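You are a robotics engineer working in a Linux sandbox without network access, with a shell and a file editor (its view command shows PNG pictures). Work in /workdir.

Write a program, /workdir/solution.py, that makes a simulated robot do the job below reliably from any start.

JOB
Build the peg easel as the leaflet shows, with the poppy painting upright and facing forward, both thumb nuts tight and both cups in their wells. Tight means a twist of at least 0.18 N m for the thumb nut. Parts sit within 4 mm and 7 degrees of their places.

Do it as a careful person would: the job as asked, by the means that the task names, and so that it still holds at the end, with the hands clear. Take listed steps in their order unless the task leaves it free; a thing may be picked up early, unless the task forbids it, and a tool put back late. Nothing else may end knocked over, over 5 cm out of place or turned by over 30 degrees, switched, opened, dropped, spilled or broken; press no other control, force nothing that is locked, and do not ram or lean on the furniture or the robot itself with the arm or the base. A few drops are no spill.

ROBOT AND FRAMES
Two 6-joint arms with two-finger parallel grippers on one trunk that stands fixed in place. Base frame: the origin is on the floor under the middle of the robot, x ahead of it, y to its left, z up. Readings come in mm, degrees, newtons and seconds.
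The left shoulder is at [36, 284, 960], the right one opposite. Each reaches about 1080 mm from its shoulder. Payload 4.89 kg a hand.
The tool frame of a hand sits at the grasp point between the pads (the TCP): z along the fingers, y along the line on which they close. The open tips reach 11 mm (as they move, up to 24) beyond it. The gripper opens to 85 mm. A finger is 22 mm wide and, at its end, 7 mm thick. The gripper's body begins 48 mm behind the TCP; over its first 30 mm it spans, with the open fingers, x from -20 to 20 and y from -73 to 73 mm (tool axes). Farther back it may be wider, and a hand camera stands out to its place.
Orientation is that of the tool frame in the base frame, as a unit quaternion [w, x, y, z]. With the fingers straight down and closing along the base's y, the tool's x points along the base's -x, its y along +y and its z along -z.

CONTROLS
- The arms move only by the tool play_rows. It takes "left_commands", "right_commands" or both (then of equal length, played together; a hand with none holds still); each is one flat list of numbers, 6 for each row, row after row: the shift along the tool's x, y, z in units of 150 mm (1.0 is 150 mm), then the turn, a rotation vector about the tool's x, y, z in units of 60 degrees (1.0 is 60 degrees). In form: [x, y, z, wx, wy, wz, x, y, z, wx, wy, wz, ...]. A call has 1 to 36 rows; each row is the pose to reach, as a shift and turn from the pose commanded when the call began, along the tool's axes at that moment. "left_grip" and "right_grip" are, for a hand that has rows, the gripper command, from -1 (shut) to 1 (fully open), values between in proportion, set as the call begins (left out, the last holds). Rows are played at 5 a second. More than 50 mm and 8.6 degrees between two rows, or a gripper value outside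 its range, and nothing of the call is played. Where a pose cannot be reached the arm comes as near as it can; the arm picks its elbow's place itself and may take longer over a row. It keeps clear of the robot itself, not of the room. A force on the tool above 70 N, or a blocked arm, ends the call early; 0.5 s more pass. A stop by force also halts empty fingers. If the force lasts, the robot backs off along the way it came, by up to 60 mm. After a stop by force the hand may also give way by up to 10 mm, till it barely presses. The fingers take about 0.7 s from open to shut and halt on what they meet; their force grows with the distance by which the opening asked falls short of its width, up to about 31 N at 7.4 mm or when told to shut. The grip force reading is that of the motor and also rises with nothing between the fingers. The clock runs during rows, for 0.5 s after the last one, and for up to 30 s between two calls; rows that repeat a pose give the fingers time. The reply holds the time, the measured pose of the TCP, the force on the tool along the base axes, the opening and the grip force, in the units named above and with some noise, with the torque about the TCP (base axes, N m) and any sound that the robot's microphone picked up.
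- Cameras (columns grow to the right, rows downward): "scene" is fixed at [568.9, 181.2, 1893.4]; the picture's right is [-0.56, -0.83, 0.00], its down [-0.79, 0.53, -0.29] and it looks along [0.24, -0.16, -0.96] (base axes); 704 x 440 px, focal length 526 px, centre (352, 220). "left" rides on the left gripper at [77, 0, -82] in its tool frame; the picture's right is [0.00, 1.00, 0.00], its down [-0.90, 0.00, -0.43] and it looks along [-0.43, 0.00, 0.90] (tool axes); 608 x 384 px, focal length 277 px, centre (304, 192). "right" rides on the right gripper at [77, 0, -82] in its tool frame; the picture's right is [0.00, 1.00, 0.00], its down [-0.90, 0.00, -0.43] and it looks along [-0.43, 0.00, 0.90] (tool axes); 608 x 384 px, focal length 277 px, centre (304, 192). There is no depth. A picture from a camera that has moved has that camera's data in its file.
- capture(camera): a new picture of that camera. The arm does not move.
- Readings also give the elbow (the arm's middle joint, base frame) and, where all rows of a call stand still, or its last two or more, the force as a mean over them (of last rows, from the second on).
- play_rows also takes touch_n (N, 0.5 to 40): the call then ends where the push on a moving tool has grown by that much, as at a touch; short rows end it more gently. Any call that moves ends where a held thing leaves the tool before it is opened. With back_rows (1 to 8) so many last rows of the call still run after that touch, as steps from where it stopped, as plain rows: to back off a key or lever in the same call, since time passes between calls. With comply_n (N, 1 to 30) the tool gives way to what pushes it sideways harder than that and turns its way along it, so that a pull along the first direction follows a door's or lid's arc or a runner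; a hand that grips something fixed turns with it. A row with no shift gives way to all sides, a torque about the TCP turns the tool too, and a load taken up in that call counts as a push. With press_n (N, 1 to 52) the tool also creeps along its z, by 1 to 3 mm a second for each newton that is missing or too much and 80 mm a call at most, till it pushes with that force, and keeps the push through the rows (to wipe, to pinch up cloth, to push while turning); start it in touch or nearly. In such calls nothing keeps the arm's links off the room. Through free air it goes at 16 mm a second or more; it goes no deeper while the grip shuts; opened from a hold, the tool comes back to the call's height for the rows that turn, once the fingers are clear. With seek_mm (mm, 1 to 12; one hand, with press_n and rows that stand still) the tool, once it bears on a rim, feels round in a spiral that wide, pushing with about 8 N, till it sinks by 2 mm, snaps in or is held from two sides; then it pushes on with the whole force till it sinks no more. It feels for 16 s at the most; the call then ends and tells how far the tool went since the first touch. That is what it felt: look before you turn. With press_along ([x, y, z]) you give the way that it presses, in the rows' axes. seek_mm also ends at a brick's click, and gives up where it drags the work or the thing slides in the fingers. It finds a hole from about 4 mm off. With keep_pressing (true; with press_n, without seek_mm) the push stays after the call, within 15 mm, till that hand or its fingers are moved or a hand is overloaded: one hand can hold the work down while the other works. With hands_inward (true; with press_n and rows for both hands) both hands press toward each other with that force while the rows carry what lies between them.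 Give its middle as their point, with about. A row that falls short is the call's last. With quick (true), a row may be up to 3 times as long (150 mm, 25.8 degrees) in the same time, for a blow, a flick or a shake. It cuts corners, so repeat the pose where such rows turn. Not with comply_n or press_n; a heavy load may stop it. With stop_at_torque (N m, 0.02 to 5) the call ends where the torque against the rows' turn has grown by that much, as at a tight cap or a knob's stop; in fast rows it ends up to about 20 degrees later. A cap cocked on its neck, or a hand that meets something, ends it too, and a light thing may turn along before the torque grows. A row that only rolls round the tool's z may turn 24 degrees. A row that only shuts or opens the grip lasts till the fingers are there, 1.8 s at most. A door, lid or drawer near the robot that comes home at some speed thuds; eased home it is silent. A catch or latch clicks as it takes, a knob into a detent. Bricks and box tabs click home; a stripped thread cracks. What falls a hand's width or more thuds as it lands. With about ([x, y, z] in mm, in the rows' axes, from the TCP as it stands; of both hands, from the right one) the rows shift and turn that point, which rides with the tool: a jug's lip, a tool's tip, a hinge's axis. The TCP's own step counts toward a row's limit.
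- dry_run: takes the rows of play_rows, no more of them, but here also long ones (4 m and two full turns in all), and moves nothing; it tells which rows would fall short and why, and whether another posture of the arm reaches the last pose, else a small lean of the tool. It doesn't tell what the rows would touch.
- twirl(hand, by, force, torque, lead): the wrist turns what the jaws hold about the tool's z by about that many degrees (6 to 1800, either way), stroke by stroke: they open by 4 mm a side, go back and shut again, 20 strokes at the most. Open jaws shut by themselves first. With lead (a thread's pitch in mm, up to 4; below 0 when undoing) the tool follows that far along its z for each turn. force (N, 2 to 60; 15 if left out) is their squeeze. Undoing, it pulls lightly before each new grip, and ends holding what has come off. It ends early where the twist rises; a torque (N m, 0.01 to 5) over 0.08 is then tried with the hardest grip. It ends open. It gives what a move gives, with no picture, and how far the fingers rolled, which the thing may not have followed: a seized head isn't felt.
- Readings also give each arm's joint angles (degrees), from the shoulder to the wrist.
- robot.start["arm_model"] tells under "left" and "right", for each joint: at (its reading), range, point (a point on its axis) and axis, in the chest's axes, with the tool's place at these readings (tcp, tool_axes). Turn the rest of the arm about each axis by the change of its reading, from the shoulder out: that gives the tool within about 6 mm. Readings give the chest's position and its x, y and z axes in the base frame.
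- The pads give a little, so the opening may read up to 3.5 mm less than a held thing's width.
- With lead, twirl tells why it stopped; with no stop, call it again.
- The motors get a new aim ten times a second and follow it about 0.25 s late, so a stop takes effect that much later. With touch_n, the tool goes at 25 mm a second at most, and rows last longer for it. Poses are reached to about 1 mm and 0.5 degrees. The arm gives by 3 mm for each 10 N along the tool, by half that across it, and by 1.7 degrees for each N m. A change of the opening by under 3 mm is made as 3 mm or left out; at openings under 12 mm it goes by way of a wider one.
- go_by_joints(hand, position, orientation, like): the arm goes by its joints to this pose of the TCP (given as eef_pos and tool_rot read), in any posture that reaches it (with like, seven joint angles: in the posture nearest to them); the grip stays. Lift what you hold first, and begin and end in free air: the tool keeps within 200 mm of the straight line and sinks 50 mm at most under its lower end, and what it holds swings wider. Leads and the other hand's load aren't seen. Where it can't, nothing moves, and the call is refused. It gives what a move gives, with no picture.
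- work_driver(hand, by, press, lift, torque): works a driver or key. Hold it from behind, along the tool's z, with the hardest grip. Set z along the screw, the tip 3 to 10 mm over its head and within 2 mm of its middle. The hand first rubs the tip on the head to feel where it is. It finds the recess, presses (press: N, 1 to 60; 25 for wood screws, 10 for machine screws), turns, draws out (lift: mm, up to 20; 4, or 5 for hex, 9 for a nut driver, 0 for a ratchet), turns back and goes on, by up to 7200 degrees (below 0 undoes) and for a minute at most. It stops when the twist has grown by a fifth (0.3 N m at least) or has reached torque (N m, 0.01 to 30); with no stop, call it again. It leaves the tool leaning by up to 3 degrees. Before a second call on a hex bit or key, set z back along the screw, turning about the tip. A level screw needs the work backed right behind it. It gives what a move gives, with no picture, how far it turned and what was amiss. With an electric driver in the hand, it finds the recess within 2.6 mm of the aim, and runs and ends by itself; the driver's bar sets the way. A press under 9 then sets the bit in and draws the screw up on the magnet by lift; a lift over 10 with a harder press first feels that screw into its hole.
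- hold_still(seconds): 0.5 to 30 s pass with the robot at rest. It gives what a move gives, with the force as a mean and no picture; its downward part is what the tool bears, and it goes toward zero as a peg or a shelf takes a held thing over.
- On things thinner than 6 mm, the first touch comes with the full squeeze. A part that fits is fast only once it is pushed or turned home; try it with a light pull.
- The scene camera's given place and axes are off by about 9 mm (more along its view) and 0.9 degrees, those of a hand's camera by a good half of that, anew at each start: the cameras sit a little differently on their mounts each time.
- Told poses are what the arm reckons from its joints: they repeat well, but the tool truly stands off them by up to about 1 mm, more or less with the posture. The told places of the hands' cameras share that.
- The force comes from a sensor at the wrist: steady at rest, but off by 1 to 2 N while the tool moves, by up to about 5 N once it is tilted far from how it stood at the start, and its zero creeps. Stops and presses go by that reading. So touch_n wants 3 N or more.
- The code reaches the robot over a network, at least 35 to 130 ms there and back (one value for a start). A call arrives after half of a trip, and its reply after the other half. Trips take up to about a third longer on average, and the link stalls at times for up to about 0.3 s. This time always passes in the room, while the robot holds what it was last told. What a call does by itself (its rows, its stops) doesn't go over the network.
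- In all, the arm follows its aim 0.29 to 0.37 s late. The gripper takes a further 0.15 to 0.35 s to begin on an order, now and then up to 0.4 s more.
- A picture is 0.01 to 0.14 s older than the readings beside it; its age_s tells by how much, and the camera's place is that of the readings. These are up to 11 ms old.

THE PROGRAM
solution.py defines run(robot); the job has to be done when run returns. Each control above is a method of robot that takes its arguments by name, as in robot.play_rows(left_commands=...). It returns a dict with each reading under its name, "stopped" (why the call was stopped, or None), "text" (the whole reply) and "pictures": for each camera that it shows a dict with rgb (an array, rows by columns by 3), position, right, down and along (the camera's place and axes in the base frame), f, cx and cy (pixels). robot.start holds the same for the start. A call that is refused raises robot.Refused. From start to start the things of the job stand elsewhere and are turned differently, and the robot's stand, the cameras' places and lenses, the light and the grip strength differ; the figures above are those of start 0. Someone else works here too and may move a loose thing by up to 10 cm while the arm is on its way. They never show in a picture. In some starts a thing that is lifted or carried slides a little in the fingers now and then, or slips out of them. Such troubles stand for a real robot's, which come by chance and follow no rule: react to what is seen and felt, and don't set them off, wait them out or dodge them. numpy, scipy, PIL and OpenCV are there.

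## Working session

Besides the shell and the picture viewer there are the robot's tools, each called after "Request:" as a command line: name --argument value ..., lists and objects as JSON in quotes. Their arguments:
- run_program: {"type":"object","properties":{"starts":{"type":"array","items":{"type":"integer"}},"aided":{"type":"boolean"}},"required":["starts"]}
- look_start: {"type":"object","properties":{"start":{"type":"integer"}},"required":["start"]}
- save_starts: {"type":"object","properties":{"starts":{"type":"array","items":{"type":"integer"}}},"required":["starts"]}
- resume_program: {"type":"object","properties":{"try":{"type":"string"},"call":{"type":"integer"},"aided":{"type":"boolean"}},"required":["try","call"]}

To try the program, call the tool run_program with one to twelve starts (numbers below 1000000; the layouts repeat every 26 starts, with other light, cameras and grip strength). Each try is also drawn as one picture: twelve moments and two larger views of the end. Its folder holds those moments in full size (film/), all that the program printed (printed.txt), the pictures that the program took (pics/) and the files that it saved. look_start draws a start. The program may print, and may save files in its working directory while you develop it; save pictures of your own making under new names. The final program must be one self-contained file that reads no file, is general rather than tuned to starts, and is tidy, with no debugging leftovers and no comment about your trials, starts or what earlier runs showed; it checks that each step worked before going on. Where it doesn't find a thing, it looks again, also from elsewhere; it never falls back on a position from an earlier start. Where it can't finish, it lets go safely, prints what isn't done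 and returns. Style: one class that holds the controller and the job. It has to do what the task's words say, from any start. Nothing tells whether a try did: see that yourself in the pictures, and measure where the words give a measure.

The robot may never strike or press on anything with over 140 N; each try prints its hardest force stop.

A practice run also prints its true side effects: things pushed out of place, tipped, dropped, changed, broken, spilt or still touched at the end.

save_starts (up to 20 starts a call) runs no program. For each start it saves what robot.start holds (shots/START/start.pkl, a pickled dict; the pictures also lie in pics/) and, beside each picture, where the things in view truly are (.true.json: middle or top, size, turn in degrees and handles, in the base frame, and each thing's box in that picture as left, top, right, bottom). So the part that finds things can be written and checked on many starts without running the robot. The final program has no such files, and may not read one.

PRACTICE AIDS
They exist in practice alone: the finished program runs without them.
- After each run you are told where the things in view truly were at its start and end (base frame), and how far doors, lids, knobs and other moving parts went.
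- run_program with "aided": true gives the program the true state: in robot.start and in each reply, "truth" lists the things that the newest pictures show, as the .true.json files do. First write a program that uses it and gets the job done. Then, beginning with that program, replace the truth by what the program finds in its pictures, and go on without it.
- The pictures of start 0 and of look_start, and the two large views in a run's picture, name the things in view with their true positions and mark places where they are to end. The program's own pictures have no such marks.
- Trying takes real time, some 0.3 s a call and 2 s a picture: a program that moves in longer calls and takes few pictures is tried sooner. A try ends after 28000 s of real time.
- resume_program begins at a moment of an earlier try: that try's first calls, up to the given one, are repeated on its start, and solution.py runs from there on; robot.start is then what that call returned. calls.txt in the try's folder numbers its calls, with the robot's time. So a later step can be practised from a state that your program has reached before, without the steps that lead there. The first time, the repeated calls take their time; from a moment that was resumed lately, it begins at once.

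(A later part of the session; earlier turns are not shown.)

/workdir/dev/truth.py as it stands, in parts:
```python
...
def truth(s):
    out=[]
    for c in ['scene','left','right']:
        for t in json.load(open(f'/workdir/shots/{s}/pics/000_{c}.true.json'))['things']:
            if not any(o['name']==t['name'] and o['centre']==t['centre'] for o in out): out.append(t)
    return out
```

```bash
cd /workdir; cat dev/trace.py dev/lib.py dev/truth.py dev/build.sh dev/t1.py; ls runs shots | head -80; ls runs/016_start0 | head -30; ls runs/016_start0/pics | head -8
```

```text
# ======== development tracer
import pickle, time, os, traceback
np.set_printoptions(precision=2, suppress=True, linewidth=200)
COUNT = [0, 0]
KEEP = []
def log(*a): print(f"[{COUNT[0]}]", *a, flush=True)
_call = EaselBuilder.call
def call(self, control, **k):
    COUNT[0] += 1
    r = _call(self, control, **k)
    if control == 'capture': COUNT[1] += 1
    extra = {a: (np.round(v, 2).tolist() if not isinstance(v, (str, bool)) else v) for a, v in k.items() if 'commands' not in a and a != 'camera'}
    side = 'left' if 'left_commands' in k or k.get('hand') == 'left' else 'right'
    sound = [l for l in r['text'].split('\n') if 'sound' in l.lower() or 'heard' in l.lower()]
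    if control != 'capture' and control != 'hold_still' and (r.get('stopped') or sound or any('grip' not in a for a in extra) or extra.get(side + '_grip') == -1):
        log('   ', side[0], control if control != 'play_rows' else '', extra, 'pos', np.array(self.reading[side + '_eef_pos']), 'F', np.array(self.reading[side + '_force']), 'T', np.array(self.reading[side + '_torque']),
            'gap', self.reading[side + '_finger_gap'], (r.get('stopped') or '').replace('the force on the tool changed by as much as was asked','TOUCH').split('; the commanded')[0][:250], *sound, {a: v for a, v in r.items() if not a.startswith(('left_', 'right_', 'chest', 'pictures', 'truth', 'text', 'stopped', 'left j', 'right j')) and a != 't'} or '')
    return r
EaselBuilder.call = call
def wrap(name, before=None, after=None):
    f = getattr(EaselBuilder, name)
    def g(self, *a, **k):
        if before: before(self, *a, **k)
        try: r = f(self, *a, **k)
        except Setback as e:
            if not getattr(e, 'told', 0): e.told = 1; log('SETBACK in', name, ':', e)
            raise
        if after: after(self, r, *a, **k)
        return r
    setattr(EaselBuilder, name, g)
def overlay(b, p, things, scale=2):
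    o = cv2.resize(p.rgb, None, fx=scale, fy=scale, interpolation=cv2.INTER_CUBIC)
    for t in things:
        m = b.match(p, t, 2.5)
        if m:
            for u, n, f, w in zip(m.pixels, m.normals, m.offsets, m.weights):
                cv2.circle(o, tuple(np.int32((u - n * f + .5) * scale)), 1, (0, 0, 255) if abs(f) < 1 and w > .3 else (255, 0, 255), -1)
    return o
def snap(b, pics, things, tag):
    if pics: cv2.imwrite(f'o{COUNT[0]:04d}_{tag}.jpg', np.hstack([overlay(b, p, things) for p in pics[:3]])[..., ::-1], [1, 85])
def slim(pics): return [Record(**{**vars(p), 'layers': {}}) for p in pics]
def state(b): return {k: v for k, v in vars(b).items() if k != 'robot'}
ALL_MODELS = [BASE, UPRIGHT, LEDGE, HOLDER, RAIL, PAINTING, PEG, NUT, CUP, BLOCK, BOARD, RACK]
class Pk(pickle.Pickler):
    def persistent_id(self, o): return next((m.name for m in ALL_MODELS if m is o), None)
class Un(pickle.Unpickler):
    def persistent_load(self, n): return next(m for m in ALL_MODELS if m.name == n)
def checkpoint(b, tag, extra=None):
    with open(f'c{COUNT[0]:04d}_{tag}.pkl', 'wb') as f: Pk(f).dump((state(b), COUNT[0], extra))
def restore(b, path):
    st, COUNT[0], extra = Un(open(path, 'rb')).load(); vars(b).update(st); return extra
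def yaw_of(T): return np.degrees(np.arctan2(T[1, 0], T[0, 0]))
def told(b, t): return f"{t.model.name} {b.middle(t)} yaw {yaw_of(b.where(t)):.1f} tilt {angle(b.where(t)[:3, 2], UP):.1f}"
wrap('take_stock', after=lambda b, r: (log('stock', b.table, [untwist(b.mount[s]) for s in SIDES]), checkpoint(b, 'stock')))
wrap('inspect', after=lambda b, r, t, s: (log('inspect', s, told(b, t), 'like', round(b.likeness(r, t), 2), len(r)), snap(b, r, [t], 'inspect_' + t.model.name)))
wrap('find_again', before=lambda b, t: log('FIND AGAIN', told(b, t)), after=lambda b, r, t: log('  found', told(b, t)))
wrap('grasp', before=lambda b, t, p, pics: log('grasp', p.side, t.model.name, 'cost', round(p.cost, 1), 'open', p.opening, 'tip', carry(p.grasp.pose, [0, 0, tip(p.grasp.width)]), 'z', p.grasp.pose[:3, 2], 'x', p.grasp.pose[:3, 0], 'DETOUR' * hasattr(p, 'place')))
_cap = EaselBuilder.capture
def capture(self, side):
    p = _cap(self, side); KEEP.append(p); del KEEP[:-4]; return p
EaselBuilder.capture = capture
G0 = {}
wrap('measure_grip', before=lambda b, s: G0.update(g=b.held[s].grip), after=lambda b, r, s: (log('  grip', 'like', round(r, 2), 'change', untwist(shift(z=-12) @ b.held[s].grip @ inverse(G0['g']) @ shift(z=12))), snap(b, KEEP[-1:], [b.held[s]], 'grip')))
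def fe0(b, pics, part=None):
    G0.update(g=part and (part.grip if part.seat is None else part.seat), b=b.base.pose)
    if KEEP_FITS and (part or not any(b.held.values())): checkpoint(b, 'fit', (slim(pics), part))
def fe1(b, r, pics, part=None):
    if part is None and any(b.held.values()): return
    ups = [t for t in b.all_of(UPRIGHT) if t.seat is not None]; h = [part] if part else []
    ch = '' if not part else untwist(shift(z=-12) @ part.grip @ inverse(G0['g']) @ shift(z=12)) if part.seat is None else untwist(inverse(part.meant) @ part.seat)
    log('  fit base', untwist(inverse(G0['b']) @ b.base.pose), 'part', ch, 'like', np.array([[b.likeness([p], t) for p in pics] for t in [b.base] + h]).ravel(),
        'tops', *[(inverse(MAST)[:3, :3] @ (carry(t.seat, [0, 0, 240]) - carry(t.meant, [0, 0, 240]))).round(1) for t in ups])
    snap(b, pics, b.family(b.base) + h, 'fit')
KEEP_FITS = True
wrap('fit_easel', fe0, fe1)
for n in ('travel', 'fetch', 'bring', 'move_base', 'align'): wrap(n)
def tr(b, *names):
    for t in b.reading.get('truth', []):
        if any(n in t['name'] for n in names) and 'board' not in t['name'] and 'leaflet' not in t['name']: log('    TRUE', t['name'], t['centre'], t['yaw'], t['tilt'], 'on mast', carry(inverse(b.base.pose @ MAST @ shift(z=-SOCKET_DEPTH)), t['centre']).round(1))

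wrap('fit_grip', before=lambda b, s, P: G0.update(g2=b.held[s].grip), after=lambda b, r, s, P: len(P) > 1 and log('  grip2', 'like', round(r, 2), 'change', untwist(shift(z=-12) @ b.held[s].grip @ inverse(G0['g2']) @ shift(z=12))))
def pl1(b, r, side, poses, gap=None, **k):
    if not r and not k and apart(b.tool(side), b.aim[side])[0] > 3: log('  SHORT', side, b.aim[side][:3, 3], apart(b.tool(side), b.aim[side]), *[l for l in b.reading['text'].split('\n') if 'row ' in l])
wrap('play', after=pl1)

def al1(b, r, side, task):
    log('  aligned', untwist(inverse(b.base.pose @ b.seat_of(task, task.twin, task.tight + 4)) @ b.held[side].pose))
wrap('align', after=al1)
wrap('advance', after=lambda b, r, side, task, *a, **k: log('  left', round(b.height_left(side, task), 1)))
wrap('enter', after=lambda b, r, side, task: log('  entered', r, round(b.height_left(side, task), 1)))
def ex1(b, r, task):
    if r:
        h, m = b.offsets(task, b.where(task.part))
        log('EXAMINED', task.model.name, 'like', round(b.likeness(r, task.part), 2), 'height', round(h, 1), 'miss', length(m).round(1), 'lean', round(angle(task.part.seat[:3, 2], task.part.meant[:3, 2]), 1), 'HOME' if b.is_home(task) else 'not home'); snap(b, r, b.family(b.base), 'examine')
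    else: log('EXAMINED', task.model.name, 'GONE'); snap(b, KEEP[-3:], b.family(b.base), 'examine')
    tr(b, task.model.name)
wrap('examine', after=ex1)
wrap('install', before=lambda b, task: (log('=== install', task.model.name), checkpoint(b, 'install')))
wrap('move_base', before=lambda b, goal: (log('=== move base'), checkpoint(b, 'move')))
wrap('recover', before=lambda b, task, keep: checkpoint(b, 'recover'))
for n in ('observe', 'put_away', 'lay_down', 'take_hold_again', 'tighten', 'check_hold'): wrap(n)
import pickle,sys,types,time,glob; sys.path.insert(0,'/workdir'); sys.path.insert(0,'/workdir/dev')
open('/workdir/tmp/all.py','w').write(''.join(open(f).read() for f in sorted(glob.glob('/workdir/src/*.py'))))
exec(compile(''.join(open(f).read() for f in sorted(glob.glob('/workdir/src/*.py'))),'/workdir/tmp/all.py','exec'),globals())
from mont import mont,save
from truth import truth
np.set_printoptions(precision=2,suppress=True,linewidth=170)
def builder(s): return EaselBuilder(types.SimpleNamespace(start=pickle.load(open(f'/workdir/shots/{s%26}/start.pkl','rb'))))
def draw(b,p,things,scale=2):
    o=cv2.resize(p.rgb,None,fx=scale,fy=scale,interpolation=cv2.INTER_CUBIC)
    for t in things:
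        m=b.match(p,t,2.5)
        if m:
            for u,n,f,w in zip(m.pixels,m.normals,m.offsets,m.weights):
                cv2.circle(o,tuple(np.int32((u-n*f+.5)*scale)),1,(0,0,255) if abs(f)<1 and w>.3 else (255,0,0),-1)
    return o
def yaw_of(T): return np.degrees(np.arctan2(T[1,0],T[0,0]))
NAMES={'base':'easel base','upright':'easel upright','ledge':'canvas ledge','holder':'top canvas holder','rail':'head rail','painting':'poppy field painting','peg':'easel peg','nut':'thumb nut','cup':'dipper cup'}
MODELS={m.name:m for m in (BASE,UPRIGHT,LEDGE,HOLDER,RAIL,PAINTING,PEG,NUT,CUP,BLOCK,BOARD,RACK)}
def err(s,t):
    c=carry(t.pose,t.model.middle); T=[q for q in truth(s%26) if q['name']==NAMES.get(t.model.name) or (t.model is BOARD and 'board' in q['name'])]
    if not T: return f'{c}'
    q=min(T,key=lambda q:length(c-q['centre']))
    return f"{c-q['centre']} yaw {yaw_of(t.pose):.1f}/{q['yaw']} tilt {angle(t.pose[:3,2],UP):.0f}/{q['tilt']}"
def crop(b,p,t,size=200,dots=True,centre=None,radius=None):
    pose=b.pose_in(p,t); c=carry(pose,t.model.middle) if centre is None else centre
    u,d=project(p,b.lens(p),c); r=(radius or t.model.radius*1.35)*p.f/max(d,1); k=size/(2*r)
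    if d<30 or not(0<u[0]<608 and 0<u[1]<384): return None
    M=np.array([[k,0,size/2-k*u[0]],[0,k,size/2-k*u[1]]]); o=cv2.warpAffine(p.rgb,M,(size,size),flags=cv2.INTER_CUBIC)
    m=b.match(p,t,2.5) if dots else None
    if m:
        for q,n,f,w in zip(m.pixels,m.normals,m.offsets,m.weights):
            cv2.circle(o,tuple(np.int32(np.round(M@np.r_[q-n*f,1]))),1,(0,0,255) if abs(f)<1 and w>.3 else (255,0,255),-1)
    return o
def world(s):
    b=builder(s); b.mount,T=pickle.load(open(f'/workdir/tmp/w{s}.pkl','rb')); b.things=[b.new_thing(MODELS[n],p) for n,p in T]; b.base=b.things[0]; return b
class Un(pickle.Unpickler):
    def persistent_load(self, n): return MODELS[n]
def load(path):
    import solution
    st,n,extra=Un(open(path,'rb')).load(); b=builder(0); vars(b).update(st); return b,extra
def why(b,side,poses,gap,without=()):
    j,sp=b.solve_joints(side,poses); best=(99,)
    if sp.min()<3: return f'reach {sp.round()} {j[np.argmin(sp)].round()}'
    for k,pose in enumerate(poses):
        balls=b.body(side,pose,gap); balls[:,3]+=4*(balls[:,3]>12)
        h=(balls[:,2]-740-balls[:,3])*6; i=np.argmin(h)
        if h[i]<best[0]: best=(round(h[i],1),'table',k,carry(inverse(pose),balls[i,:3]).round(),balls[i,3])
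        for t in b.things:
            if any(t is w for w in without): continue
            for place,half,r in t.model.solids:
                d=(distances(balls[:,:3],b.where(t)@place,half,r)-balls[:,3])*(6 if t.model is BOARD else 1); i=np.argmin(d)
                if d[i]<best[0]: best=(round(d[i],1),t.model.name,k,carry(inverse(pose),balls[i,:3]).round(),balls[i,3])
    return best
import json
def pics_of(b,run,upto,first=1):
    out=[]
    for f in sorted(glob.glob(f'/workdir/runs/{run}/pics/*.png')):
        n,side=f.split('/')[-1][:-4].split('_')
        if side=='scene' or not first<=int(n)<=upto: continue
        s=json.load(open(f[:-4]+'.json')); told=frame(s['position'],s['along'],s['down']); o=OTHER[side]
        out.append(Record(side=side,rgb=cv2.imread(f)[...,::-1].copy(),f=s['f'],gap=85,layers={},centre=np.array([s['cx'],s['cy']])-.5,told=told,error=EYE,tools={side:told@inverse(LENS),o:b.rest_pose(o)},other=b.body(o,b.rest_pose(o),85),n=int(n)))
    return out
import json,pickle
def truth(s):
    out=[]
    for c in ['scene','left','right']:
        for t in json.load(open(f'/workdir/shots/{s}/pics/000_{c}.true.json'))['things']:
            if not any(o['name']==t['name'] and o['centre']==t['centre'] for o in out): out.append(t)
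    return out
#!/bin/bash
# build.sh [dev files...] : joins src pieces into solution.py
cd /workdir; cat src/*.py "$@" > solution.py; python3 -m py_compile solution.py && wc -l solution.py

def look(b,side,task,twin,*n):
    P=[b.capture(side), b.capture(OTHER[side])]; b.fit_easel(P,b.held[side]); log('left',b.height_left(side,task,twin)); tr(b,*n)
def run(robot):
    b=EaselBuilder(robot); side,twin=restore(b,'/workdir/runs/014_start0/c0479_brought.pkl')
    task=b.top_tasks()[4]; t=b.held[side]
    b.advance(side,task,twin,0,4,step=1); look(b,side,task,twin,'nut')
    b.press(side,task,5); look(b,side,task,twin,'nut')
    for k in range(6):
        r=b.call('twirl',hand=side,by=720,force=15,torque=0.25,lead=0.8); print({a:v for a,v in r.items() if not a.startswith(('left','right','chest','pictures','truth','text'))}); 
        if k==0: print(r['text'])
        log('left',b.height_left(side,task,twin)); b.capture(side); b.capture(OTHER[side]); tr(b,'nut')
runs:
002_start1
004_start0
005_start0
006_start0
007_start1
007_start12
007_start4
007_start6
007_start7
007_start9
008_start0
009_start0
010_start0
011_start0
012_start0
013_start0
014_start0
015_start0
016_start0

shots:
0
1
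10
11
12
13
14
15
16
17
18
19
2
20
21
22
23
24
25
3
4
5
6
7
8
9
c0055_move.pkl
c0055_stock.pkl
c0078_install.pkl
c0101_fit.pkl
c0108_fit.pkl
c0112_fit.pkl
c0116_fit.pkl
c0120_fit.pkl
c0123_fit.pkl
c0130_fit.pkl
c0130_install.pkl
c0153_fit.pkl
c0157_fit.pkl
c0160_fit.pkl
c0163_fit.pkl
c0167_fit.pkl
c0171_fit.pkl
c0175_fit.pkl
c0184_fit.pkl
c0184_install.pkl
c0211_fit.pkl
c0218_fit.pkl
c0221_fit.pkl
c0224_fit.pkl
c0230_fit.pkl
c0230_install.pkl
c0259_fit.pkl
c0265_fit.pkl
c0268_fit.pkl
c0271_fit.pkl
000_left.json
000_left.png
000_right.json
000_right.png
000_scene.json
000_scene.png
004_left.json
004_left.png
```

```bash
cd /workdir; cat runs/016_start0/pics/004_left.json | head -c 900; echo; cut -c1-220 runs/016_start0/printed.txt | head -150; ls runs/016_start0/*.png runs/016_start0/*.txt runs/016_start0/*.json 2>/dev/null
```

```text
{"position": [732.9, 451.3, 1075.0], "right": [0.1713, 0.9852, 0.0029], "down": [0.9392, -0.1642, 0.3013], "along": [0.2973, -0.0488, -0.9535], "f": 277.4, "cx": 304.0, "cy": 192.0, "age_s": 0.031}
[55] stock namespace(height=740.0, near=np.float64(662.1127175880465), far=np.float64(1030.1127175880465)) [array([ 2.7 ,  2.9 ,  4.48,  0.62, -0.23,  0.24]), array([ 6.59, -0.38, -2.82,  0.35,  0.  ,  0.01])]
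[55] === move base
[60] inspect right base [813.26 -13.49 769.61] yaw 0.1 tilt 0.2 like 0.92 2
[60] grasp right base cost 2.8 open 62 tip [  0.  -78.5  10. ] z [ 0.  0. -1.] x [-1.  0. -0.] 
[66]     r  {'touch_n': 6} pos [814.  -92.6 771. ] F [-0.6 -0.1  0.8] T [ 0.01 -0.13  0.01] gap 62.0  
[67]     r  {'right_grip': -1.0} pos [814.  -92.6 771.1] F [-0.7  0.   1.4] T [-0.04  0.11  0.03] gap 47.9  
[71]     r  {'touch_n': 4} pos [701.6 -23.8 771.3] F [-1.1  0.  -0.9] T [-0.14  0.27  0.02] gap 47.9 stopped in row 5 (right hand): TOUCH 
[78] inspect right base [780.14 -22.39 769.23] yaw -89.9 tilt 0.1 like 0.92 2
[78] === install upright
[83] inspect left upright [863.33 204.52 754.15] yaw -89.9 tilt 90.0 like 0.89 2
[83] grasp left upright cost 2.1 open 34 tip [ 0.    2.1  62.91] z [ 0.    0.95 -0.31] x [ 0.   -0.31 -0.95] 
[89]     l  {'touch_n': 6} pos [799.2 206.3 775. ] F [ 0.5 -0.4  0.4] T [0.06 0.05 0.  ] gap 34.3  
[90]     l  {'left_grip': -1.0} pos [799.  206.4 774.9] F [ 0.  -0.3  0.8] T [ 0.08 -0.04  0.02] gap 20.1  
[92]   grip like 0.89 change [ 0.17  0.29 -0.46 -0.06 -1.01 -0.09]
[97]   grip like 0.79 change [-0.03  0.02  0.12 -0.1  -0.3  -0.02]
[101]   grip2 like 0.79 change [-0.07 -0.06 -0.6  -1.16  1.09 -0.4 ]
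[101]   fit base [ 0.03  0.16 -0.08 -0.01 -0.01 -0.05] part [-0.05 -0.04  0.14 -0.43  0.08 -0.13] like [0.89 0.8  0.85 0.74] tops
[108]   grip2 like 0.79 change [-0.25 -0.15  0.69  0.27  0.39  0.28]
[108]   fit base [-0.07 -0.2   0.1  -0.09 -0.01 -0.01] part [ 0.    0.1  -0.26 -0.19 -0.16 -0.09] like [0.87 0.81 0.8  0.89 0.8  0.73] tops
[112]   fit base [-0.06  0.08 -0.1   0.05 -0.03  0.02] part [-0.07  0.02  0.08  0.05 -0.01  0.04] like [0.9  0.82 0.8  0.85 0.78 0.74] tops
[116]   fit base [ 0.1   0.28 -0.22 -0.04  0.05 -0.04] part [ 0.35 -0.03  0.44 -0.13  0.01 -0.02] like [0.84 0.81 0.8  0.69 0.8  0.73] tops
[120]   fit base [ 0.12  0.03 -0.09 -0.04  0.06 -0.04] part [ 0.31 -0.01  0.13 -0.15  0.05 -0.03] like [0.83 0.81 0.8  0.67 0.81 0.77] tops
[120]   aligned [ 0.23  0.45 -0.08 -0.11  0.16  0.02]
[121]     l  {'touch_n': 5} pos [788.1 -83.8 863. ] F [ 1.8  1.5 -0.6] T [ 0.08  0.14 -0.11] gap 20.1  
[121]   left 30.5
[123]   grip2 like 0.82 change [-0.54  0.1  -0.64  0.06  0.12 -0.01]
[123]   fit base [ 0.55  0.88 -0.36  0.01  0.02  0.03] part [-0.77 -0.08  0.93 -0.11 -0.1  -0.01] like [0.91 0.81 0.8  0.76] tops
[123]   entered True 31.3
[124]     l  {'touch_n': 6} pos [781.7 -83.2 833.4] F [2.5 0.1 0.4] T [ 0.05  0.16 -0.04] gap 20.1 stopped in row 12 (left hand): TOUCH 
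[124]   left 1.3
[130]   fit base [-0.79 -0.78  0.97 -0.37  0.13 -0.47] part [ 0.19  0.25 -0.96  0.01 -0.26  0.92] like [0.87 0.87 0.68 0.53] tops [-0.9  0.2 -1. ]
[130] EXAMINED upright like 0.62 height -1.2 miss [0.4] lean 0.2 HOME
[130]     TRUE easel upright [815.0, -84.0, 892.0] -90.0 12 on mast [ 59.6  -0.7 134.4]
[130]     TRUE easel upright [863.0, 149.0, 754.0] -90.0 90 on mast [-173.2   73.5    8.1]
[130] === install upright
[136] inspect left upright [863.32 148.78 753.98] yaw -89.8 tilt 90.0 like 0.87 2
[136] grasp left upright cost 2.3 open 34 tip [ 0.    3.97 99.06] z [ 0.    0.99 -0.14] x [ 0.   -0.14 -0.99] 
[142]     l  {'touch_n': 6} pos [830.3 149.6 773.4] F [-0.1 -0.4  0.4] T [ 0.05 -0.01  0.02] gap 34.3  
[143]     l  {'left_grip': -1.0} pos [830.4 149.7 773.5] F [-0.2 -0.1  1. ] T [ 0.02 -0.05  0.03] gap 20.1  
[145]   grip like 0.92 change [-0.38  0.17 -0.08 -0.02  0.25 -0.07]
[149]   grip like 0.88 change [-0.63 -0.04  1.04 -0.02  0.06  0.07]
[153]   grip2 like 0.7 change [ 0.14 -0.59 -0.57 -0.23 -1.27  0.52]
[153]   fit base [-1.16 -1.27  0.68 -0.07 -0.04  0.  ] part [ 0.37  0.58 -0.43  0.54  0.27 -0.42] like [0.   0.91 0.81 0.72] tops [ 0.2  0.9 -0.1]
[157]   grip2 like 0.68 change [-0.26 -0.37  0.37  1.35 -0.17  0.58]
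[157]   fit base [-0.67 -0.84  0.61 -0.02 -0.09  0.03] part [ 0.21  0.34 -0.14 -0.8   0.29 -0.44] like [0.   0.88 0.8  0.69] tops [ 0.   0.9 -0.1]
[157]   aligned [ 0.21  0.15 -0.27  0.24 -0.08 -0.63]
[158]     l  {'touch_n': 5} pos [797.7  35.2 899.5] F [ 2.6  1.  -0.5] T [ 0.03 -0.01 -0.15] gap 20.1 stopped in row 6 (left hand): TOUCH 
[158]   left 36.0
[160]   grip2 like 0.7 change [-0.04 -0.26 -0.41  0.97 -0.26  0.43]
[160]   fit base [-0.98 -1.01  0.61 -0.03 -0.05 -0.08] part [ 0.15  0.39 -0.13 -0.92  0.12 -0.51] like [0.76 0.89 0.81 0.72] tops [ 0.3  0.8 -0.1]
[161]     l  {'press_n': 8, 'press_along': [0.99, 0.01, 0.15], 'seek_mm': 4} pos [796.4  39.4 892.5] F [1.8 1.2 0.4] T [ 0.09 -0.01 -0.11] gap 20.1 stopped in row 4 (left hand): it sank and bears again, or is held from t
[163]   grip2 like 0.73 change [-1.08 -0.12 -0.4   2.19  3.97  0.31]
[163]   fit base [-0.45 -0.35  0.16  0.08 -0.02 -0.06] part [-0.07  0.26  0.31  0.3   0.34 -0.22] like [0.71 0.87 0.79 0.79] tops [ 0.3 -0.2 -0.1]
[163]   entered True 31.4
[164]     l  {'touch_n': 6} pos [795.5  39.7 892. ] F [ 1.1 -0.1 -2. ] T [ 0.06 -0.16 -0.05] gap 20.1 stopped in row 3 (left hand): TOUCH 
[164]   left 30.9
[165]     l  {'press_n': 8, 'press_along': [0.99, 0.0, 0.13], 'comply_n': 2} pos [795.2  39.6 891.8] F [1.5 1.1 7.4] T [ 0.13 -0.07 -0.02] gap 20.1  
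[167]   grip2 like 0.87 change [-0.34 -0.08  0.22  1.39  0.36  0.37]
[167]   fit base [-0.2  -0.29  0.16 -0.01  0.    0.02] part [ 0.03  0.13 -0.21  0.12  0.   -0.12] like [0.78 0.86 0.9  0.86] tops [ 0.2 -0.3 -0.1]
[168]     l  {'touch_n': 9} pos [795.1  39.6 891.1] F [ 0.6  0.4 -1.7] T [ 0.04 -0.16 -0.19] gap 20.1 stopped in row 4 (left hand): TOUCH 
[168]   left 30.8
[169]     l  {'press_n': 11, 'press_along': [0.99, -0.0, 0.11], 'comply_n': 2} pos [795.1  39.9 890.8] F [3.  0.5 9.5] T [ 0.07 -0.36 -0.07] gap 20.1  
[171]   grip2 like 0.88 change [ 0.11  0.21 -0.8  -0.11 -0.12 -0.17]
[171]   fit base [-0.01  0.04 -0.02 -0.01 -0.01 -0.02] part [ 0.03 -0.01  0.12 -0.    0.06  0.01] like [0.86 0.88 0.85 0.86] tops [-0.8  0.2 -0.1]
[172]     l  {'touch_n': 12} pos [795.3  39.9 888.2] F [ 1.2  0.2 -2.5] T [-0.05 -0.15 -0.26] gap 20.1 stopped in row 4 (left hand): TOUCH 
[172]   left 27.6
[173]     l  {'press_n': 14, 'press_along': [0.99, -0.0, 0.11], 'comply_n': 2} pos [794.2  40.1 887.1] F [ 5.1 -0.3 12.8] T [-0.01 -0.37 -0.16] gap 20.1  
[175]   grip2 like 0.87 change [-1.07  0.03 -0.28  0.5  -0.71  0.04]
[175]   fit base [ 0.55  0.42  0.98  0.11 -0.53  0.25] part [-0.3   0.03  0.03  0.26 -0.09 -0.02] like [0.86 0.9  0.81 0.88] tops [-0.9 -0.3 -0.1]
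[176]     l  {'touch_n': 15} pos [786.1  37.9 861. ] F [ 2.2  2.2 19.5] T [ 0.02 -0.1  -0.45] gap 20.8  
[176]   left 0.4
[178]   SHORT left [738.56  32.25 875.43] (np.float64(9.245384975593124), np.float64(1.0747381282400925))
[179]   SHORT left [ 652.53   31.62 1005.14] (np.float64(9.193051712816708), np.float64(1.4368866172750638))
[184]   fit base [-0.4  -0.15 -0.75  0.08 -0.03  0.4 ] part [-0.03 -0.17 -0.07 -0.36  0.06 -1.31] like [0.92 0.9  0.84 0.69] tops [ 0.2  0.8 -0.2] [ 0.2  1.3 -0.1]
[184] EXAMINED upright like 0.78 height -0.1 miss [0.3] lean 0.4 HOME
[184]     TRUE easel upright [815.0, -79.0, 892.0] -88.0 12 on mast [ 59.8  -0.3 135.1]
[184]     TRUE easel upright [812.0, 41.0, 892.0] -88.0 12 on mast [-60.3   0.4 135.4]
[184] === install peg
[191] inspect left peg [776.4  378.54 762.17] yaw 23.9 tilt 0.8 like 0.82 3
[191] grasp left peg cost 2.6 open 30 tip [0.  0.  3.5] z [ 0.  0. -1.] x [1. 0. 0.] 
[197]     l  {'touch_n': 6} pos [776.1 379.2 794.7] F [ 0.2 -0.6  0.9] T [0.08 0.02 0.  ] gap 30.0  
[198]     l  {'left_grip': -1.0} pos [776.1 379.3 794.6] F [ 0.1 -0.3  1.1] T [0.04 0.   0.  ] gap 15.8  
[200]   grip like 0.78 change [ 0.36  0.16  0.33  0.1  -0.67  0.  ]
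[207]   grip like 0.69 change [ 0.21  0.23  0.2  -0.04 -0.65  0.  ]
[211]   grip2 like 0.63 change [-0.59 -0.35  0.36  0.16  2.27 -0.05]
[211]   fit base [0.02 0.05 0.   0.01 0.   0.02] part [-0.12 -0.1   0.03 -0.08  0.31  0.  ] like [0.92 0.83 0.54 0.65] tops [0.4 1.  0.4] [0.2 0.8 0.4]
[218]   grip2 like 0.64 change [-0.23  0.44 -0.05 -0.28 -0.73 -0.05]
[218]   fit base [ 0.06 -0.01 -0.    0.    0.    0.03] part [-0.01  0.06 -0.01  0.29  0.12 -0.  ] like [0.87 0.84 0.82 0.51 0.61 0.65] tops [0.3 1.  0.4] [-0.2  0.9  0.4]
[218]   aligned [ 0.32 -0.23  0.42 -0.18  0.62  0.04]
[219]     l  {'touch_n': 5} pos [745.2 -81.4 827.2] F [ 1.5  0.5 -1.7] T [ 0.05  0.03 -0.13] gap 15.8  
[219]   left 19.7
[221]   grip2 like 0.59 change [ 0.27 -0.09  0.26  0.3  -1.81  0.01]
[221]   fit base [-0.03  0.01  0.   -0.    0.   -0.  ] part [ 0.01  0.    0.04  0.14 -0.23  0.  ] like [0.85 0.86 0.55 0.55] tops [0.5 0.1 0.4] [-1.   1.2  0.5]
[221]   entered True 19.3
[222]     l  {'touch_n': 4} pos [765.4 -80.9 825. ] F [ 1.1  0.9 -1.5] T [ 0.04 -0.02 -0.14] gap 15.8  
[222]   left -0.5
[224]   grip2 like 0.48 change [-1.35  0.49  0.52  0.03  6.32 -0.03]
[224]   fit base [ 0.03 -0.04  0.   -0.01  0.01  0.01] part [-0.08  0.02  0.1  -0.01  0.56  0.  ] like [0.82 0.83 0.38 0.47] tops [ 0.2  0.3 -0. ] [-0.3  0.8  0.4]
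[230]   fit base [-0.3  -0.27  0.06 -0.2   0.09  0.02] part [-0.02 -0.62  1.92 -0.78  1.27 -0.05] like [0.85 0.89 0.65 0.54] tops [ 0.1 -0.7  0.2] [-1.4  0.2 -0. ]
[230] EXAMINED peg like 0.63 height 1.8 miss [1.1] lean 2.2 HOME
[230]     TRUE easel peg [797.0, -80.0, 816.0] -58.0 81 on mast [60.4 -6.6 55.9]
[230]     TRUE easel peg [819.0, 416.0, 748.0] 96.0 90 on mast [-434.    51.2   -2.4]
[230] === install peg
[239] inspect left peg [819.85 415.08 748.36] yaw 95.1 tilt 89.7 like 0.81 3
[239] grasp left peg cost 6.5 open 30 tip [-4.09  0.    3.5 ] z [-0.98  0.   -0.17] x [ 0.17  0.   -0.98] 
[245]     l  {'touch_n': 6} pos [832.1 413.  768.8] F [ 0.3 -0.3  1.6] T [-0.04  0.02  0.02] gap 30.4 stopped in row 6 (left hand): TOUCH 
[246]     l  {'left_grip': -1.0} pos [832.1 413.  768.8] F [ 0.7 -0.1  1.4] T [-0.07  0.06  0.03] gap 15.5  
[248]   grip like 0.71 change [ 0.33  0.37  0.29 -0.17  0.95  0.09]
[255]   grip like 0.67 change [ 0.07  0.04  0.08 -0.02  0.34  0.03]
[259]   grip2 like 0.65 change [-0.43  0.02  0.52  0.02 -1.4  -0.14]
[259]   fit base [ 0.01 -0.   -0.01  0.01 -0.   -0.  ] part [-0.13  0.01  0.05  0.   -0.03 -0.03] like [0.86 0.89 0.66 0.56] tops [-0.4  0.2 -0. ] [-0.8  0.2 -0. ]
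[265]   grip2 like 0.68 change [ 0.12  0.16  0.05  0.01  0.11 -0.36]
[265]   fit base [ 0.02 -0.03 -0.05 -0.02 -0.01 -0.  ] part [-0.07 -0.01  0.03  0.01  0.19 -0.02] like [0.87 0.91 0.89 0.66 0.67 0.56] tops [-0.6  0.4 -0. ] [0.4 0.2 0.3]
[265]   aligned [-0.07 -0.14 -0.59  0.24 -0.24  0.24]
[266]     l  {'touch_n': 5} pos [764.7  53.9 837.3] F [ 0.  -1.  -0.8] T [ 0.07 -0.01  0.04] gap 15.5  
[266]   left 20.5
[268]   grip2 like 0.69 change [ 0.23 -0.15  0.15  0.02  1.02  0.36]
[268]   fit base [ 0.01 -0.03 -0.01 -0.01  0.01  0.  ] part [ 0.02 -0.02  0.01 -0.01  0.03  0.11] like [0.78 0.9  0.65 0.64] tops [ 0.2  0.6 -0. ] [1.3 0.3 0.2]
[268]   entered True 19.3
[269]     l  {'touch_n': 4} pos [775.1  54.6 835.3] F [ 0.2 -0.8 -0.8] T [0.05 0.   0.03] gap 15.5  
[269]   left 10.0
[271]   grip2 like 0.69 change [-0.35 -0.24  0.24  0.17  1.99 -0.18]
[271]   fit base [ 0.07 -0.04 -0.14 -0.   -0.05  0.02] part [-0.11 -0.1   0.14  0.06 -0.07 -0.13] like [0.75 0.9  0.6  0.64] tops [ 0.4  1.5 -0. ] [ 1.3  1.2 -0. ]
[280]   fit base [-0.36  0.14  0.77 -0.28  0.12 -0.12] part [-0.51  0.09  9.14 -0.54 -0.69 -0.34] like [0.9  0.9  0.74 0.76] tops [-1.7  0.  -0. ] [-1.6  0.3  0.5]
[280] EXAMINED peg like 0.78 height 9.2 miss [0.8] lean 0.9 not home
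[280]     TRUE easel peg [797.0, -80.0, 816.0] -58.0 81 on mast [59.7 -6.2 56. ]
[280]     TRUE easel peg [785.0, 39.0, 817.0] 47.0 81 on mast [-59.7 -13.   55.3]
[280] grasp left peg cost 2.3 open 26 tip [0.  0.  3.5] z [ 0.  0. -1.] x [-1.  0. -0.] 
[282]   SHORT right [ 500. -470. 1040.] (np.float64(3.911521443121571), np.float64(0.28069028706444404))
[288]     l  {'touch_n': 6} pos [754.1  35.6 823.1] F [ 2.1  0.4 -0.8] T [ 0.07 -0.03 -0.06] gap 26.1  
[289]     l  {'left_grip': -1.0} pos [754.1  35.6 823. ] F [ 2.1  0.8 -0.8] T [ 0.05 -0.04 -0.13] gap 15.5  
[295]   grip2 like 0.38 change [ 2.04  0.19 -1.08 -0.16 -3.72  0.02]
[295]   fit base [ 0.54  0.55 -0.4   0.02 -0.02  0.02] part [-1.94  0.27  1.23 -0.08  6.36  0.03] like [0.   0.81 0.45 0.34] tops [ 0.2  0.4 -0. ] [-0.3  1.5  0.3]
[296]     l  {'touch_n': 4} pos [762.   38.4 822.7] F [2.8 0.5 0.3] T [ 0.08 -0.09 -0.03] gap 15.5 stopped in row 4 (left hand): TOUCH 
[296]   left 1.6
[298]   grip2 like 0.36 change [-0.31 -0.19  0.79 -0.26  2.04  0.01]
[298]   fit base [ 0.09 -0.08 -0.05 -0.05  0.05 -0.06] part [ 0.53  0.01  0.2  -0.15 -4.14  0.  ] like [0.   0.84 0.31 0.27] tops [ 2.3  0.7 -0. ] [ 0.1 -1.4 -0. ]
[299]     l  {'touch_n': 4} pos [767.9  40.8 822.5] F [0.7 0.1 1.5] T [ 0.06 -0.05 -0.07] gap 15.5  
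[299]   left 0.3
[301]   grip2 like 0.27 change [ 0.02  0.   -0.93 -0.15 -2.9  -0.  ]
[301]   fit base [ 0.02 -0.1  -0.   -0.   -0.   -0.  ] part [-0.03  0.01 -0.09  0.04 -0.79  0.  ] like [0.   0.86 0.   0.27] tops [-0.9  0.3 -0. ] [-0.3  1.4 -0. ]
[310]   fit base [ 0.58 -0.03 -0.24 -0.34  0.12  0.06] part [-0.3   0.22  0.56 -1.64 -1.52  0.07] like [0.88 0.91 0.78 0.8 ] tops [ 1.2 -0.5 -0. ] [ 1.8 -0.2 -0. ]
[310] EXAMINED peg like 0.84 height 0.6 miss [0.8] lean 2.9 HOME
[310]     TRUE easel peg [800.0, -79.0, 816.0] -59.0 81 on mast [59.4 -7.1 56.3]
[310]     TRUE easel peg [799.0, 41.0, 815.0] 51.0 81 on mast [-60.6  -4.6  55.6]
[310] === move base
[314] inspect right base [785.29 -18.34 768.87] yaw -88.3 tilt 0.3 like 0.9 2
[316] grasp right base cost 6.2 open 62 tip [  5.  -78.5  15.5] z [ 0.5   0.   -0.87] x [-0.87  0.   -0.5 ] 
[324]     r  {'touch_n': 6} pos [706.5 -15.5 774.2] F [-0.7  1.5 -0.4] T [-0.22 -0.11  0.  ] gap 62.4  
[325]     r  {'right_grip': -1.0} pos [706.7 -15.4 774.3] F [-1.   1.  -0.3] T [-0.16 -0.37 -0.08] gap 47.9  
runs/016_start0/calls.txt
runs/016_start0/film.png
runs/016_start0/printed.txt
```

```bash
cd /workdir; python3 - <<'E'
import sys; sys.path.insert(0,'dev')
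from truth import truth
for s in range(26):
    T=truth(s)
    print(s, ' | '.join(f"{t['name'][:9]} {int(t['centre'][0])},{int(t['centre'][1])} y{int(t['yaw'])}" for t in T if any(k in t['name'] for k in ('base','board','ledge','poppy'))))
print([ (t['name'],t['centre'],t.get('size')) for t in truth(0)])
E
ls tmp | head -100
```

```text
0 easel bas 813,-14 y0 | canvas le 861,-203 y-1 | poppy fie 857,-387 y179 | upright p 860,245 y-90 | ledge par 859,-292 y-91
1 easel bas 796,-116 y6 | canvas le 817,-304 y-4 | poppy fie 805,-487 y176 | ledge par 812,-393 y-94
2 easel bas 784,-111 y88 | canvas le 810,-316 y0 | poppy fie 810,-500 y180 | upright p 810,145 y-90 | ledge par 810,-405 y-90
3 easel bas 856,-35 y-98 | canvas le 810,-216 y0 | poppy fie 810,-400 y180 | upright p 811,243 y-90 | ledge par 810,-305 y-90
4 easel bas 913,15 y-89 | canvas le 860,-166 y0 | poppy fie 860,-350 y-180 | upright p 864,292 y-84 | ledge par 860,-255 y-90
5 easel bas 845,-72 y-92 | canvas le 834,-258 y6 | poppy fie 805,-443 y177 | ledge par 810,-348 y-93
6 easel bas 866,-31 y86 | canvas le 810,-216 y0 | poppy fie 810,-400 y180 | upright p 810,245 y-90 | ledge par 810,-305 y-90
7 easel bas 861,71 y-95 | canvas le 868,-109 y0 | poppy fie 866,-293 y180
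8 easel bas 819,-130 y-90 | canvas le 786,-305 y3 | poppy fie 797,-489 y-177 | ledge par 791,-394 y-87 | upright p 809,146 y-84
9 easel bas 847,-71 y-91 | canvas le 792,-252 y-1 | poppy fie 790,-436 y179 | ledge par 791,-341 y-91 | upright p 810,195 y-90
10 easel bas 876,-24 y-4 | canvas le 859,-198 y2 | poppy fie 864,-382 y-178 | ledge par 861,-287 y-88
11 easel bas 832,-27 y-90 | canvas le 781,-213 y6 | poppy fie 800,-396 y-174
12 easel bas 876,-131 y9 | canvas le 920,-313 y1 | poppy fie 924,-497 y-179 | upright p 921,142 y-87
13 easel bas 830,65 y-85 | canvas le 804,-114 y-1 | poppy fie 800,-298 y179 | upright p 810,345 y-90 | ledge par 802,-203 y-91
14 easel bas 880,-30 y83 | canvas le 868,-214 y1 | poppy fie 871,-398 y-179
15 easel bas 811,-126 y-92 | canvas le 835,-309 y-3 | poppy fie 824,-492 y177 | upright p 810,145 y-90 | ledge par 829,-398 y-93
16 easel bas 919,-130 y-90 | canvas le 922,-303 y3 | poppy fie 931,-487 y-177 | ledge par 926,-392 y-87
17 easel bas 779,-72 y-93 | canvas le 740,-248 y172 | poppy fie 810,-450 y-180 | ledge par 810,-355 y-90 | upright p 810,195 y-90
18 easel bas 929,-140 y7 | canvas le 910,-316 y0 | poppy fie 910,-500 y180
19 easel bas 907,-18 y-88 | canvas le 867,-209 y-5 | poppy fie 852,-393 y175 | upright p 860,245 y-90 | ledge par 860,-298 y-95
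20 easel bas 817,32 y-93 | canvas le 810,-166 y0 | poppy fie 810,-350 y180 | upright p 810,295 y-90
21 easel bas 900,28 y-91 | canvas le 859,-150 y1 | poppy fie 864,-334 y-179 | upright p 867,293 y-90
22 easel bas 835,-72 y-93 | canvas le 792,-260 y3 | poppy fie 803,-444 y-177 | upright p 810,195 y-90 | ledge par 797,-349 y-87
23 easel bas 882,56 y-93 | canvas le 810,-116 y0 | poppy fie 810,-300 y-180 | ledge par 810,-205 y-90 | upright p 810,345 y-90
24 easel bas 874,-24 y-90 | canvas le 860,-209 y-1 | poppy fie 856,-393 y179 | upright p 860,245 y-90 | ledge par 859,-298 y-91
25 easel bas 818,-19 y-90 | canvas le 834,-210 y-4 | poppy fie 812,-395 y177 | ledge par 817,-300 y-93 | upright p 810,245 y-90
[('easel base', [813.0, -14.0, 770.0], [220.0, 205.0, 59.0]), ('easel upright', [863.0, 205.0, 754.0], [20.0, 16.0, 270.0]), ('easel peg', [776.0, 379.0, 762.0], [16.0, 16.0, 44.0]), ('dipper cup', [703.0, 284.0, 759.0], [35.0, 35.0, 30.0]), ('easel upright', [863.0, 149.0, 754.0], [20.0, 16.0, 270.0]), ('easel peg', [819.0, 416.0, 748.0], [16.0, 16.0, 44.0]), ('dipper cup', [699.0, -348.0, 759.0], [35.0, 35.0, 30.0]), ('canvas ledge', [861.0, -203.0, 760.0], [220.0, 54.0, 29.0]), ('poppy field painting', [857.0, -387.0, 811.0], [180.0, 16.0, 130.0]), ('top canvas holder', [904.0, -294.0, 757.0], [160.0, 54.0, 23.0]), ('head rail', [900.0, 265.0, 754.0], [160.0, 24.0, 16.0]), ('thumb nut', [947.0, 404.0, 747.0], [26.0, 26.0, 14.0]), ('thumb nut', [882.0, 384.0, 747.0], [26.0, 26.0, 14.0]), ('upright parts board', [860.0, 245.0, 758.0], [260.0, 300.0, 36.0]), ('ledge parts board', [859.0, -292.0, 753.0], [260.0, 300.0, 26.0])]
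a.png
a.py
all.py
b.png
b.py
c.png
c.py
cams.pkl
d.png
d.py
e.png
e.py
fit_base_back.png
fit_base_front.png
fit_base_side.png
fit_base_top.png
fit_base_top2.png
fit_block.png
fit_cup.png
fit_holder_top.png
fit_ledge_end.png
fit_ledge_top.png
fit_nut.png
fit_paint.png
fit_paint2.png
fit_peg.png
fit_small.png
fit_up_foot.png
fit_up_stud.png
fit_up_top.png
m.png
o
t.py
w1.pkl
w12.pkl
w4.pkl
w6.pkl
w7.pkl
w9.pkl
```

View /workdir/runs/016_start0/film.png

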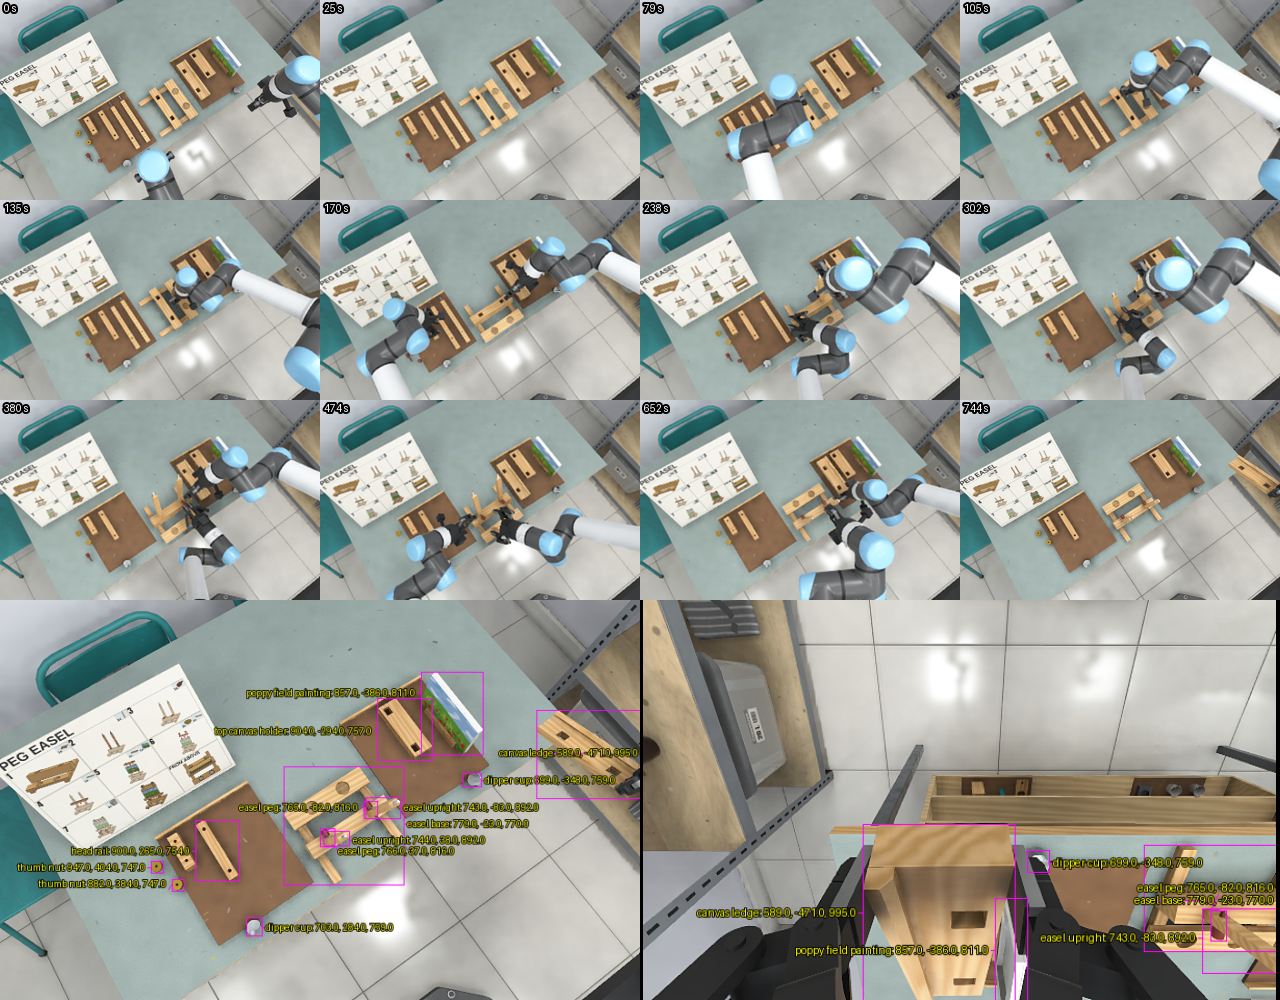

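```bash
cd /workdir; cut -c1-220 runs/016_start0/printed.txt | sed -n 150,230p; ls pics | head -30; ls pics | wc -l
```

```text
[325]     r  {'right_grip': -1.0} pos [706.7 -15.4 774.3] F [-1.   1.  -0.3] T [-0.16 -0.37 -0.08] gap 47.9  
[330]     r  {'touch_n': 4} pos [858.3 -29.6 774.8] F [-0.2 -1.3 -4.8] T [-0.02 -0.27  0.1 ] gap 47.9 stopped in row 5 (right hand): TOUCH 
[339] inspect right base [779.48 -21.66 768.74] yaw 89.8 tilt 0.1 like 0.9 2
[339] === install ledge
[345] inspect right ledge [ 861.56 -201.32  760.58] yaw -1.2 tilt 1.0 like 0.81 2
[345] grasp right ledge cost 8.0 open 61 tip [-92.01   0.     6.26] z [ 0.34  0.   -0.94] x [-0.94  0.   -0.34] DETOUR
[351]     r  {'touch_n': 6} pos [ 762.6 -200.   771.2] F [-0.3 -0.5  0.8] T [ 0.08 -0.01  0.  ] gap 61.1  
[352]     r  {'right_grip': -1.0} pos [ 762.5 -200.   771.4] F [-0.9 -0.6  1.3] T [ 0.    0.21 -0.03] gap 54.1  
[354]   grip like 0.87 change [-1.03 -0.    0.62  0.91 -0.16 -0.16]
[354] SETBACK in travel : no clear way for the right hand
Setback: no clear way for the right hand.
[363] inspect left base [779.86 -23.09 769.5 ] yaw 89.7 tilt 0.1 like 0.94 2
[363] === install ledge
[363] SETBACK in bring : the ledge sits badly in the fingers
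Setback: the ledge sits badly in the fingers.
[365] SETBACK in travel : no clear way for the right hand
Setback: no clear way for the right hand.
[376] inspect left base [779.8  -23.02 769.62] yaw 89.7 tilt 0.1 like 0.95 2
[376] === install ledge
[376] SETBACK in bring : the ledge sits badly in the fingers
Setback: the ledge sits badly in the fingers.
[378]   SHORT left [ 500.  470. 1040.] (np.float64(4.047221268969619), np.float64(0.42876035241802607))
[379] SETBACK in travel : no clear way for the right hand
Setback: no clear way for the right hand.
[390] inspect left base [779.8  -23.11 769.23] yaw 89.7 tilt 0.1 like 0.94 2
[390] === install ledge
[390] SETBACK in bring : the ledge sits badly in the fingers
Setback: the ledge sits badly in the fingers.
[392] SETBACK in travel : no clear way for the right hand
Setback: no clear way for the right hand.
Giving up: too many setbacks.
Not done: ledge, painting, holder, rail, nut, nut, cup, cup
0
```

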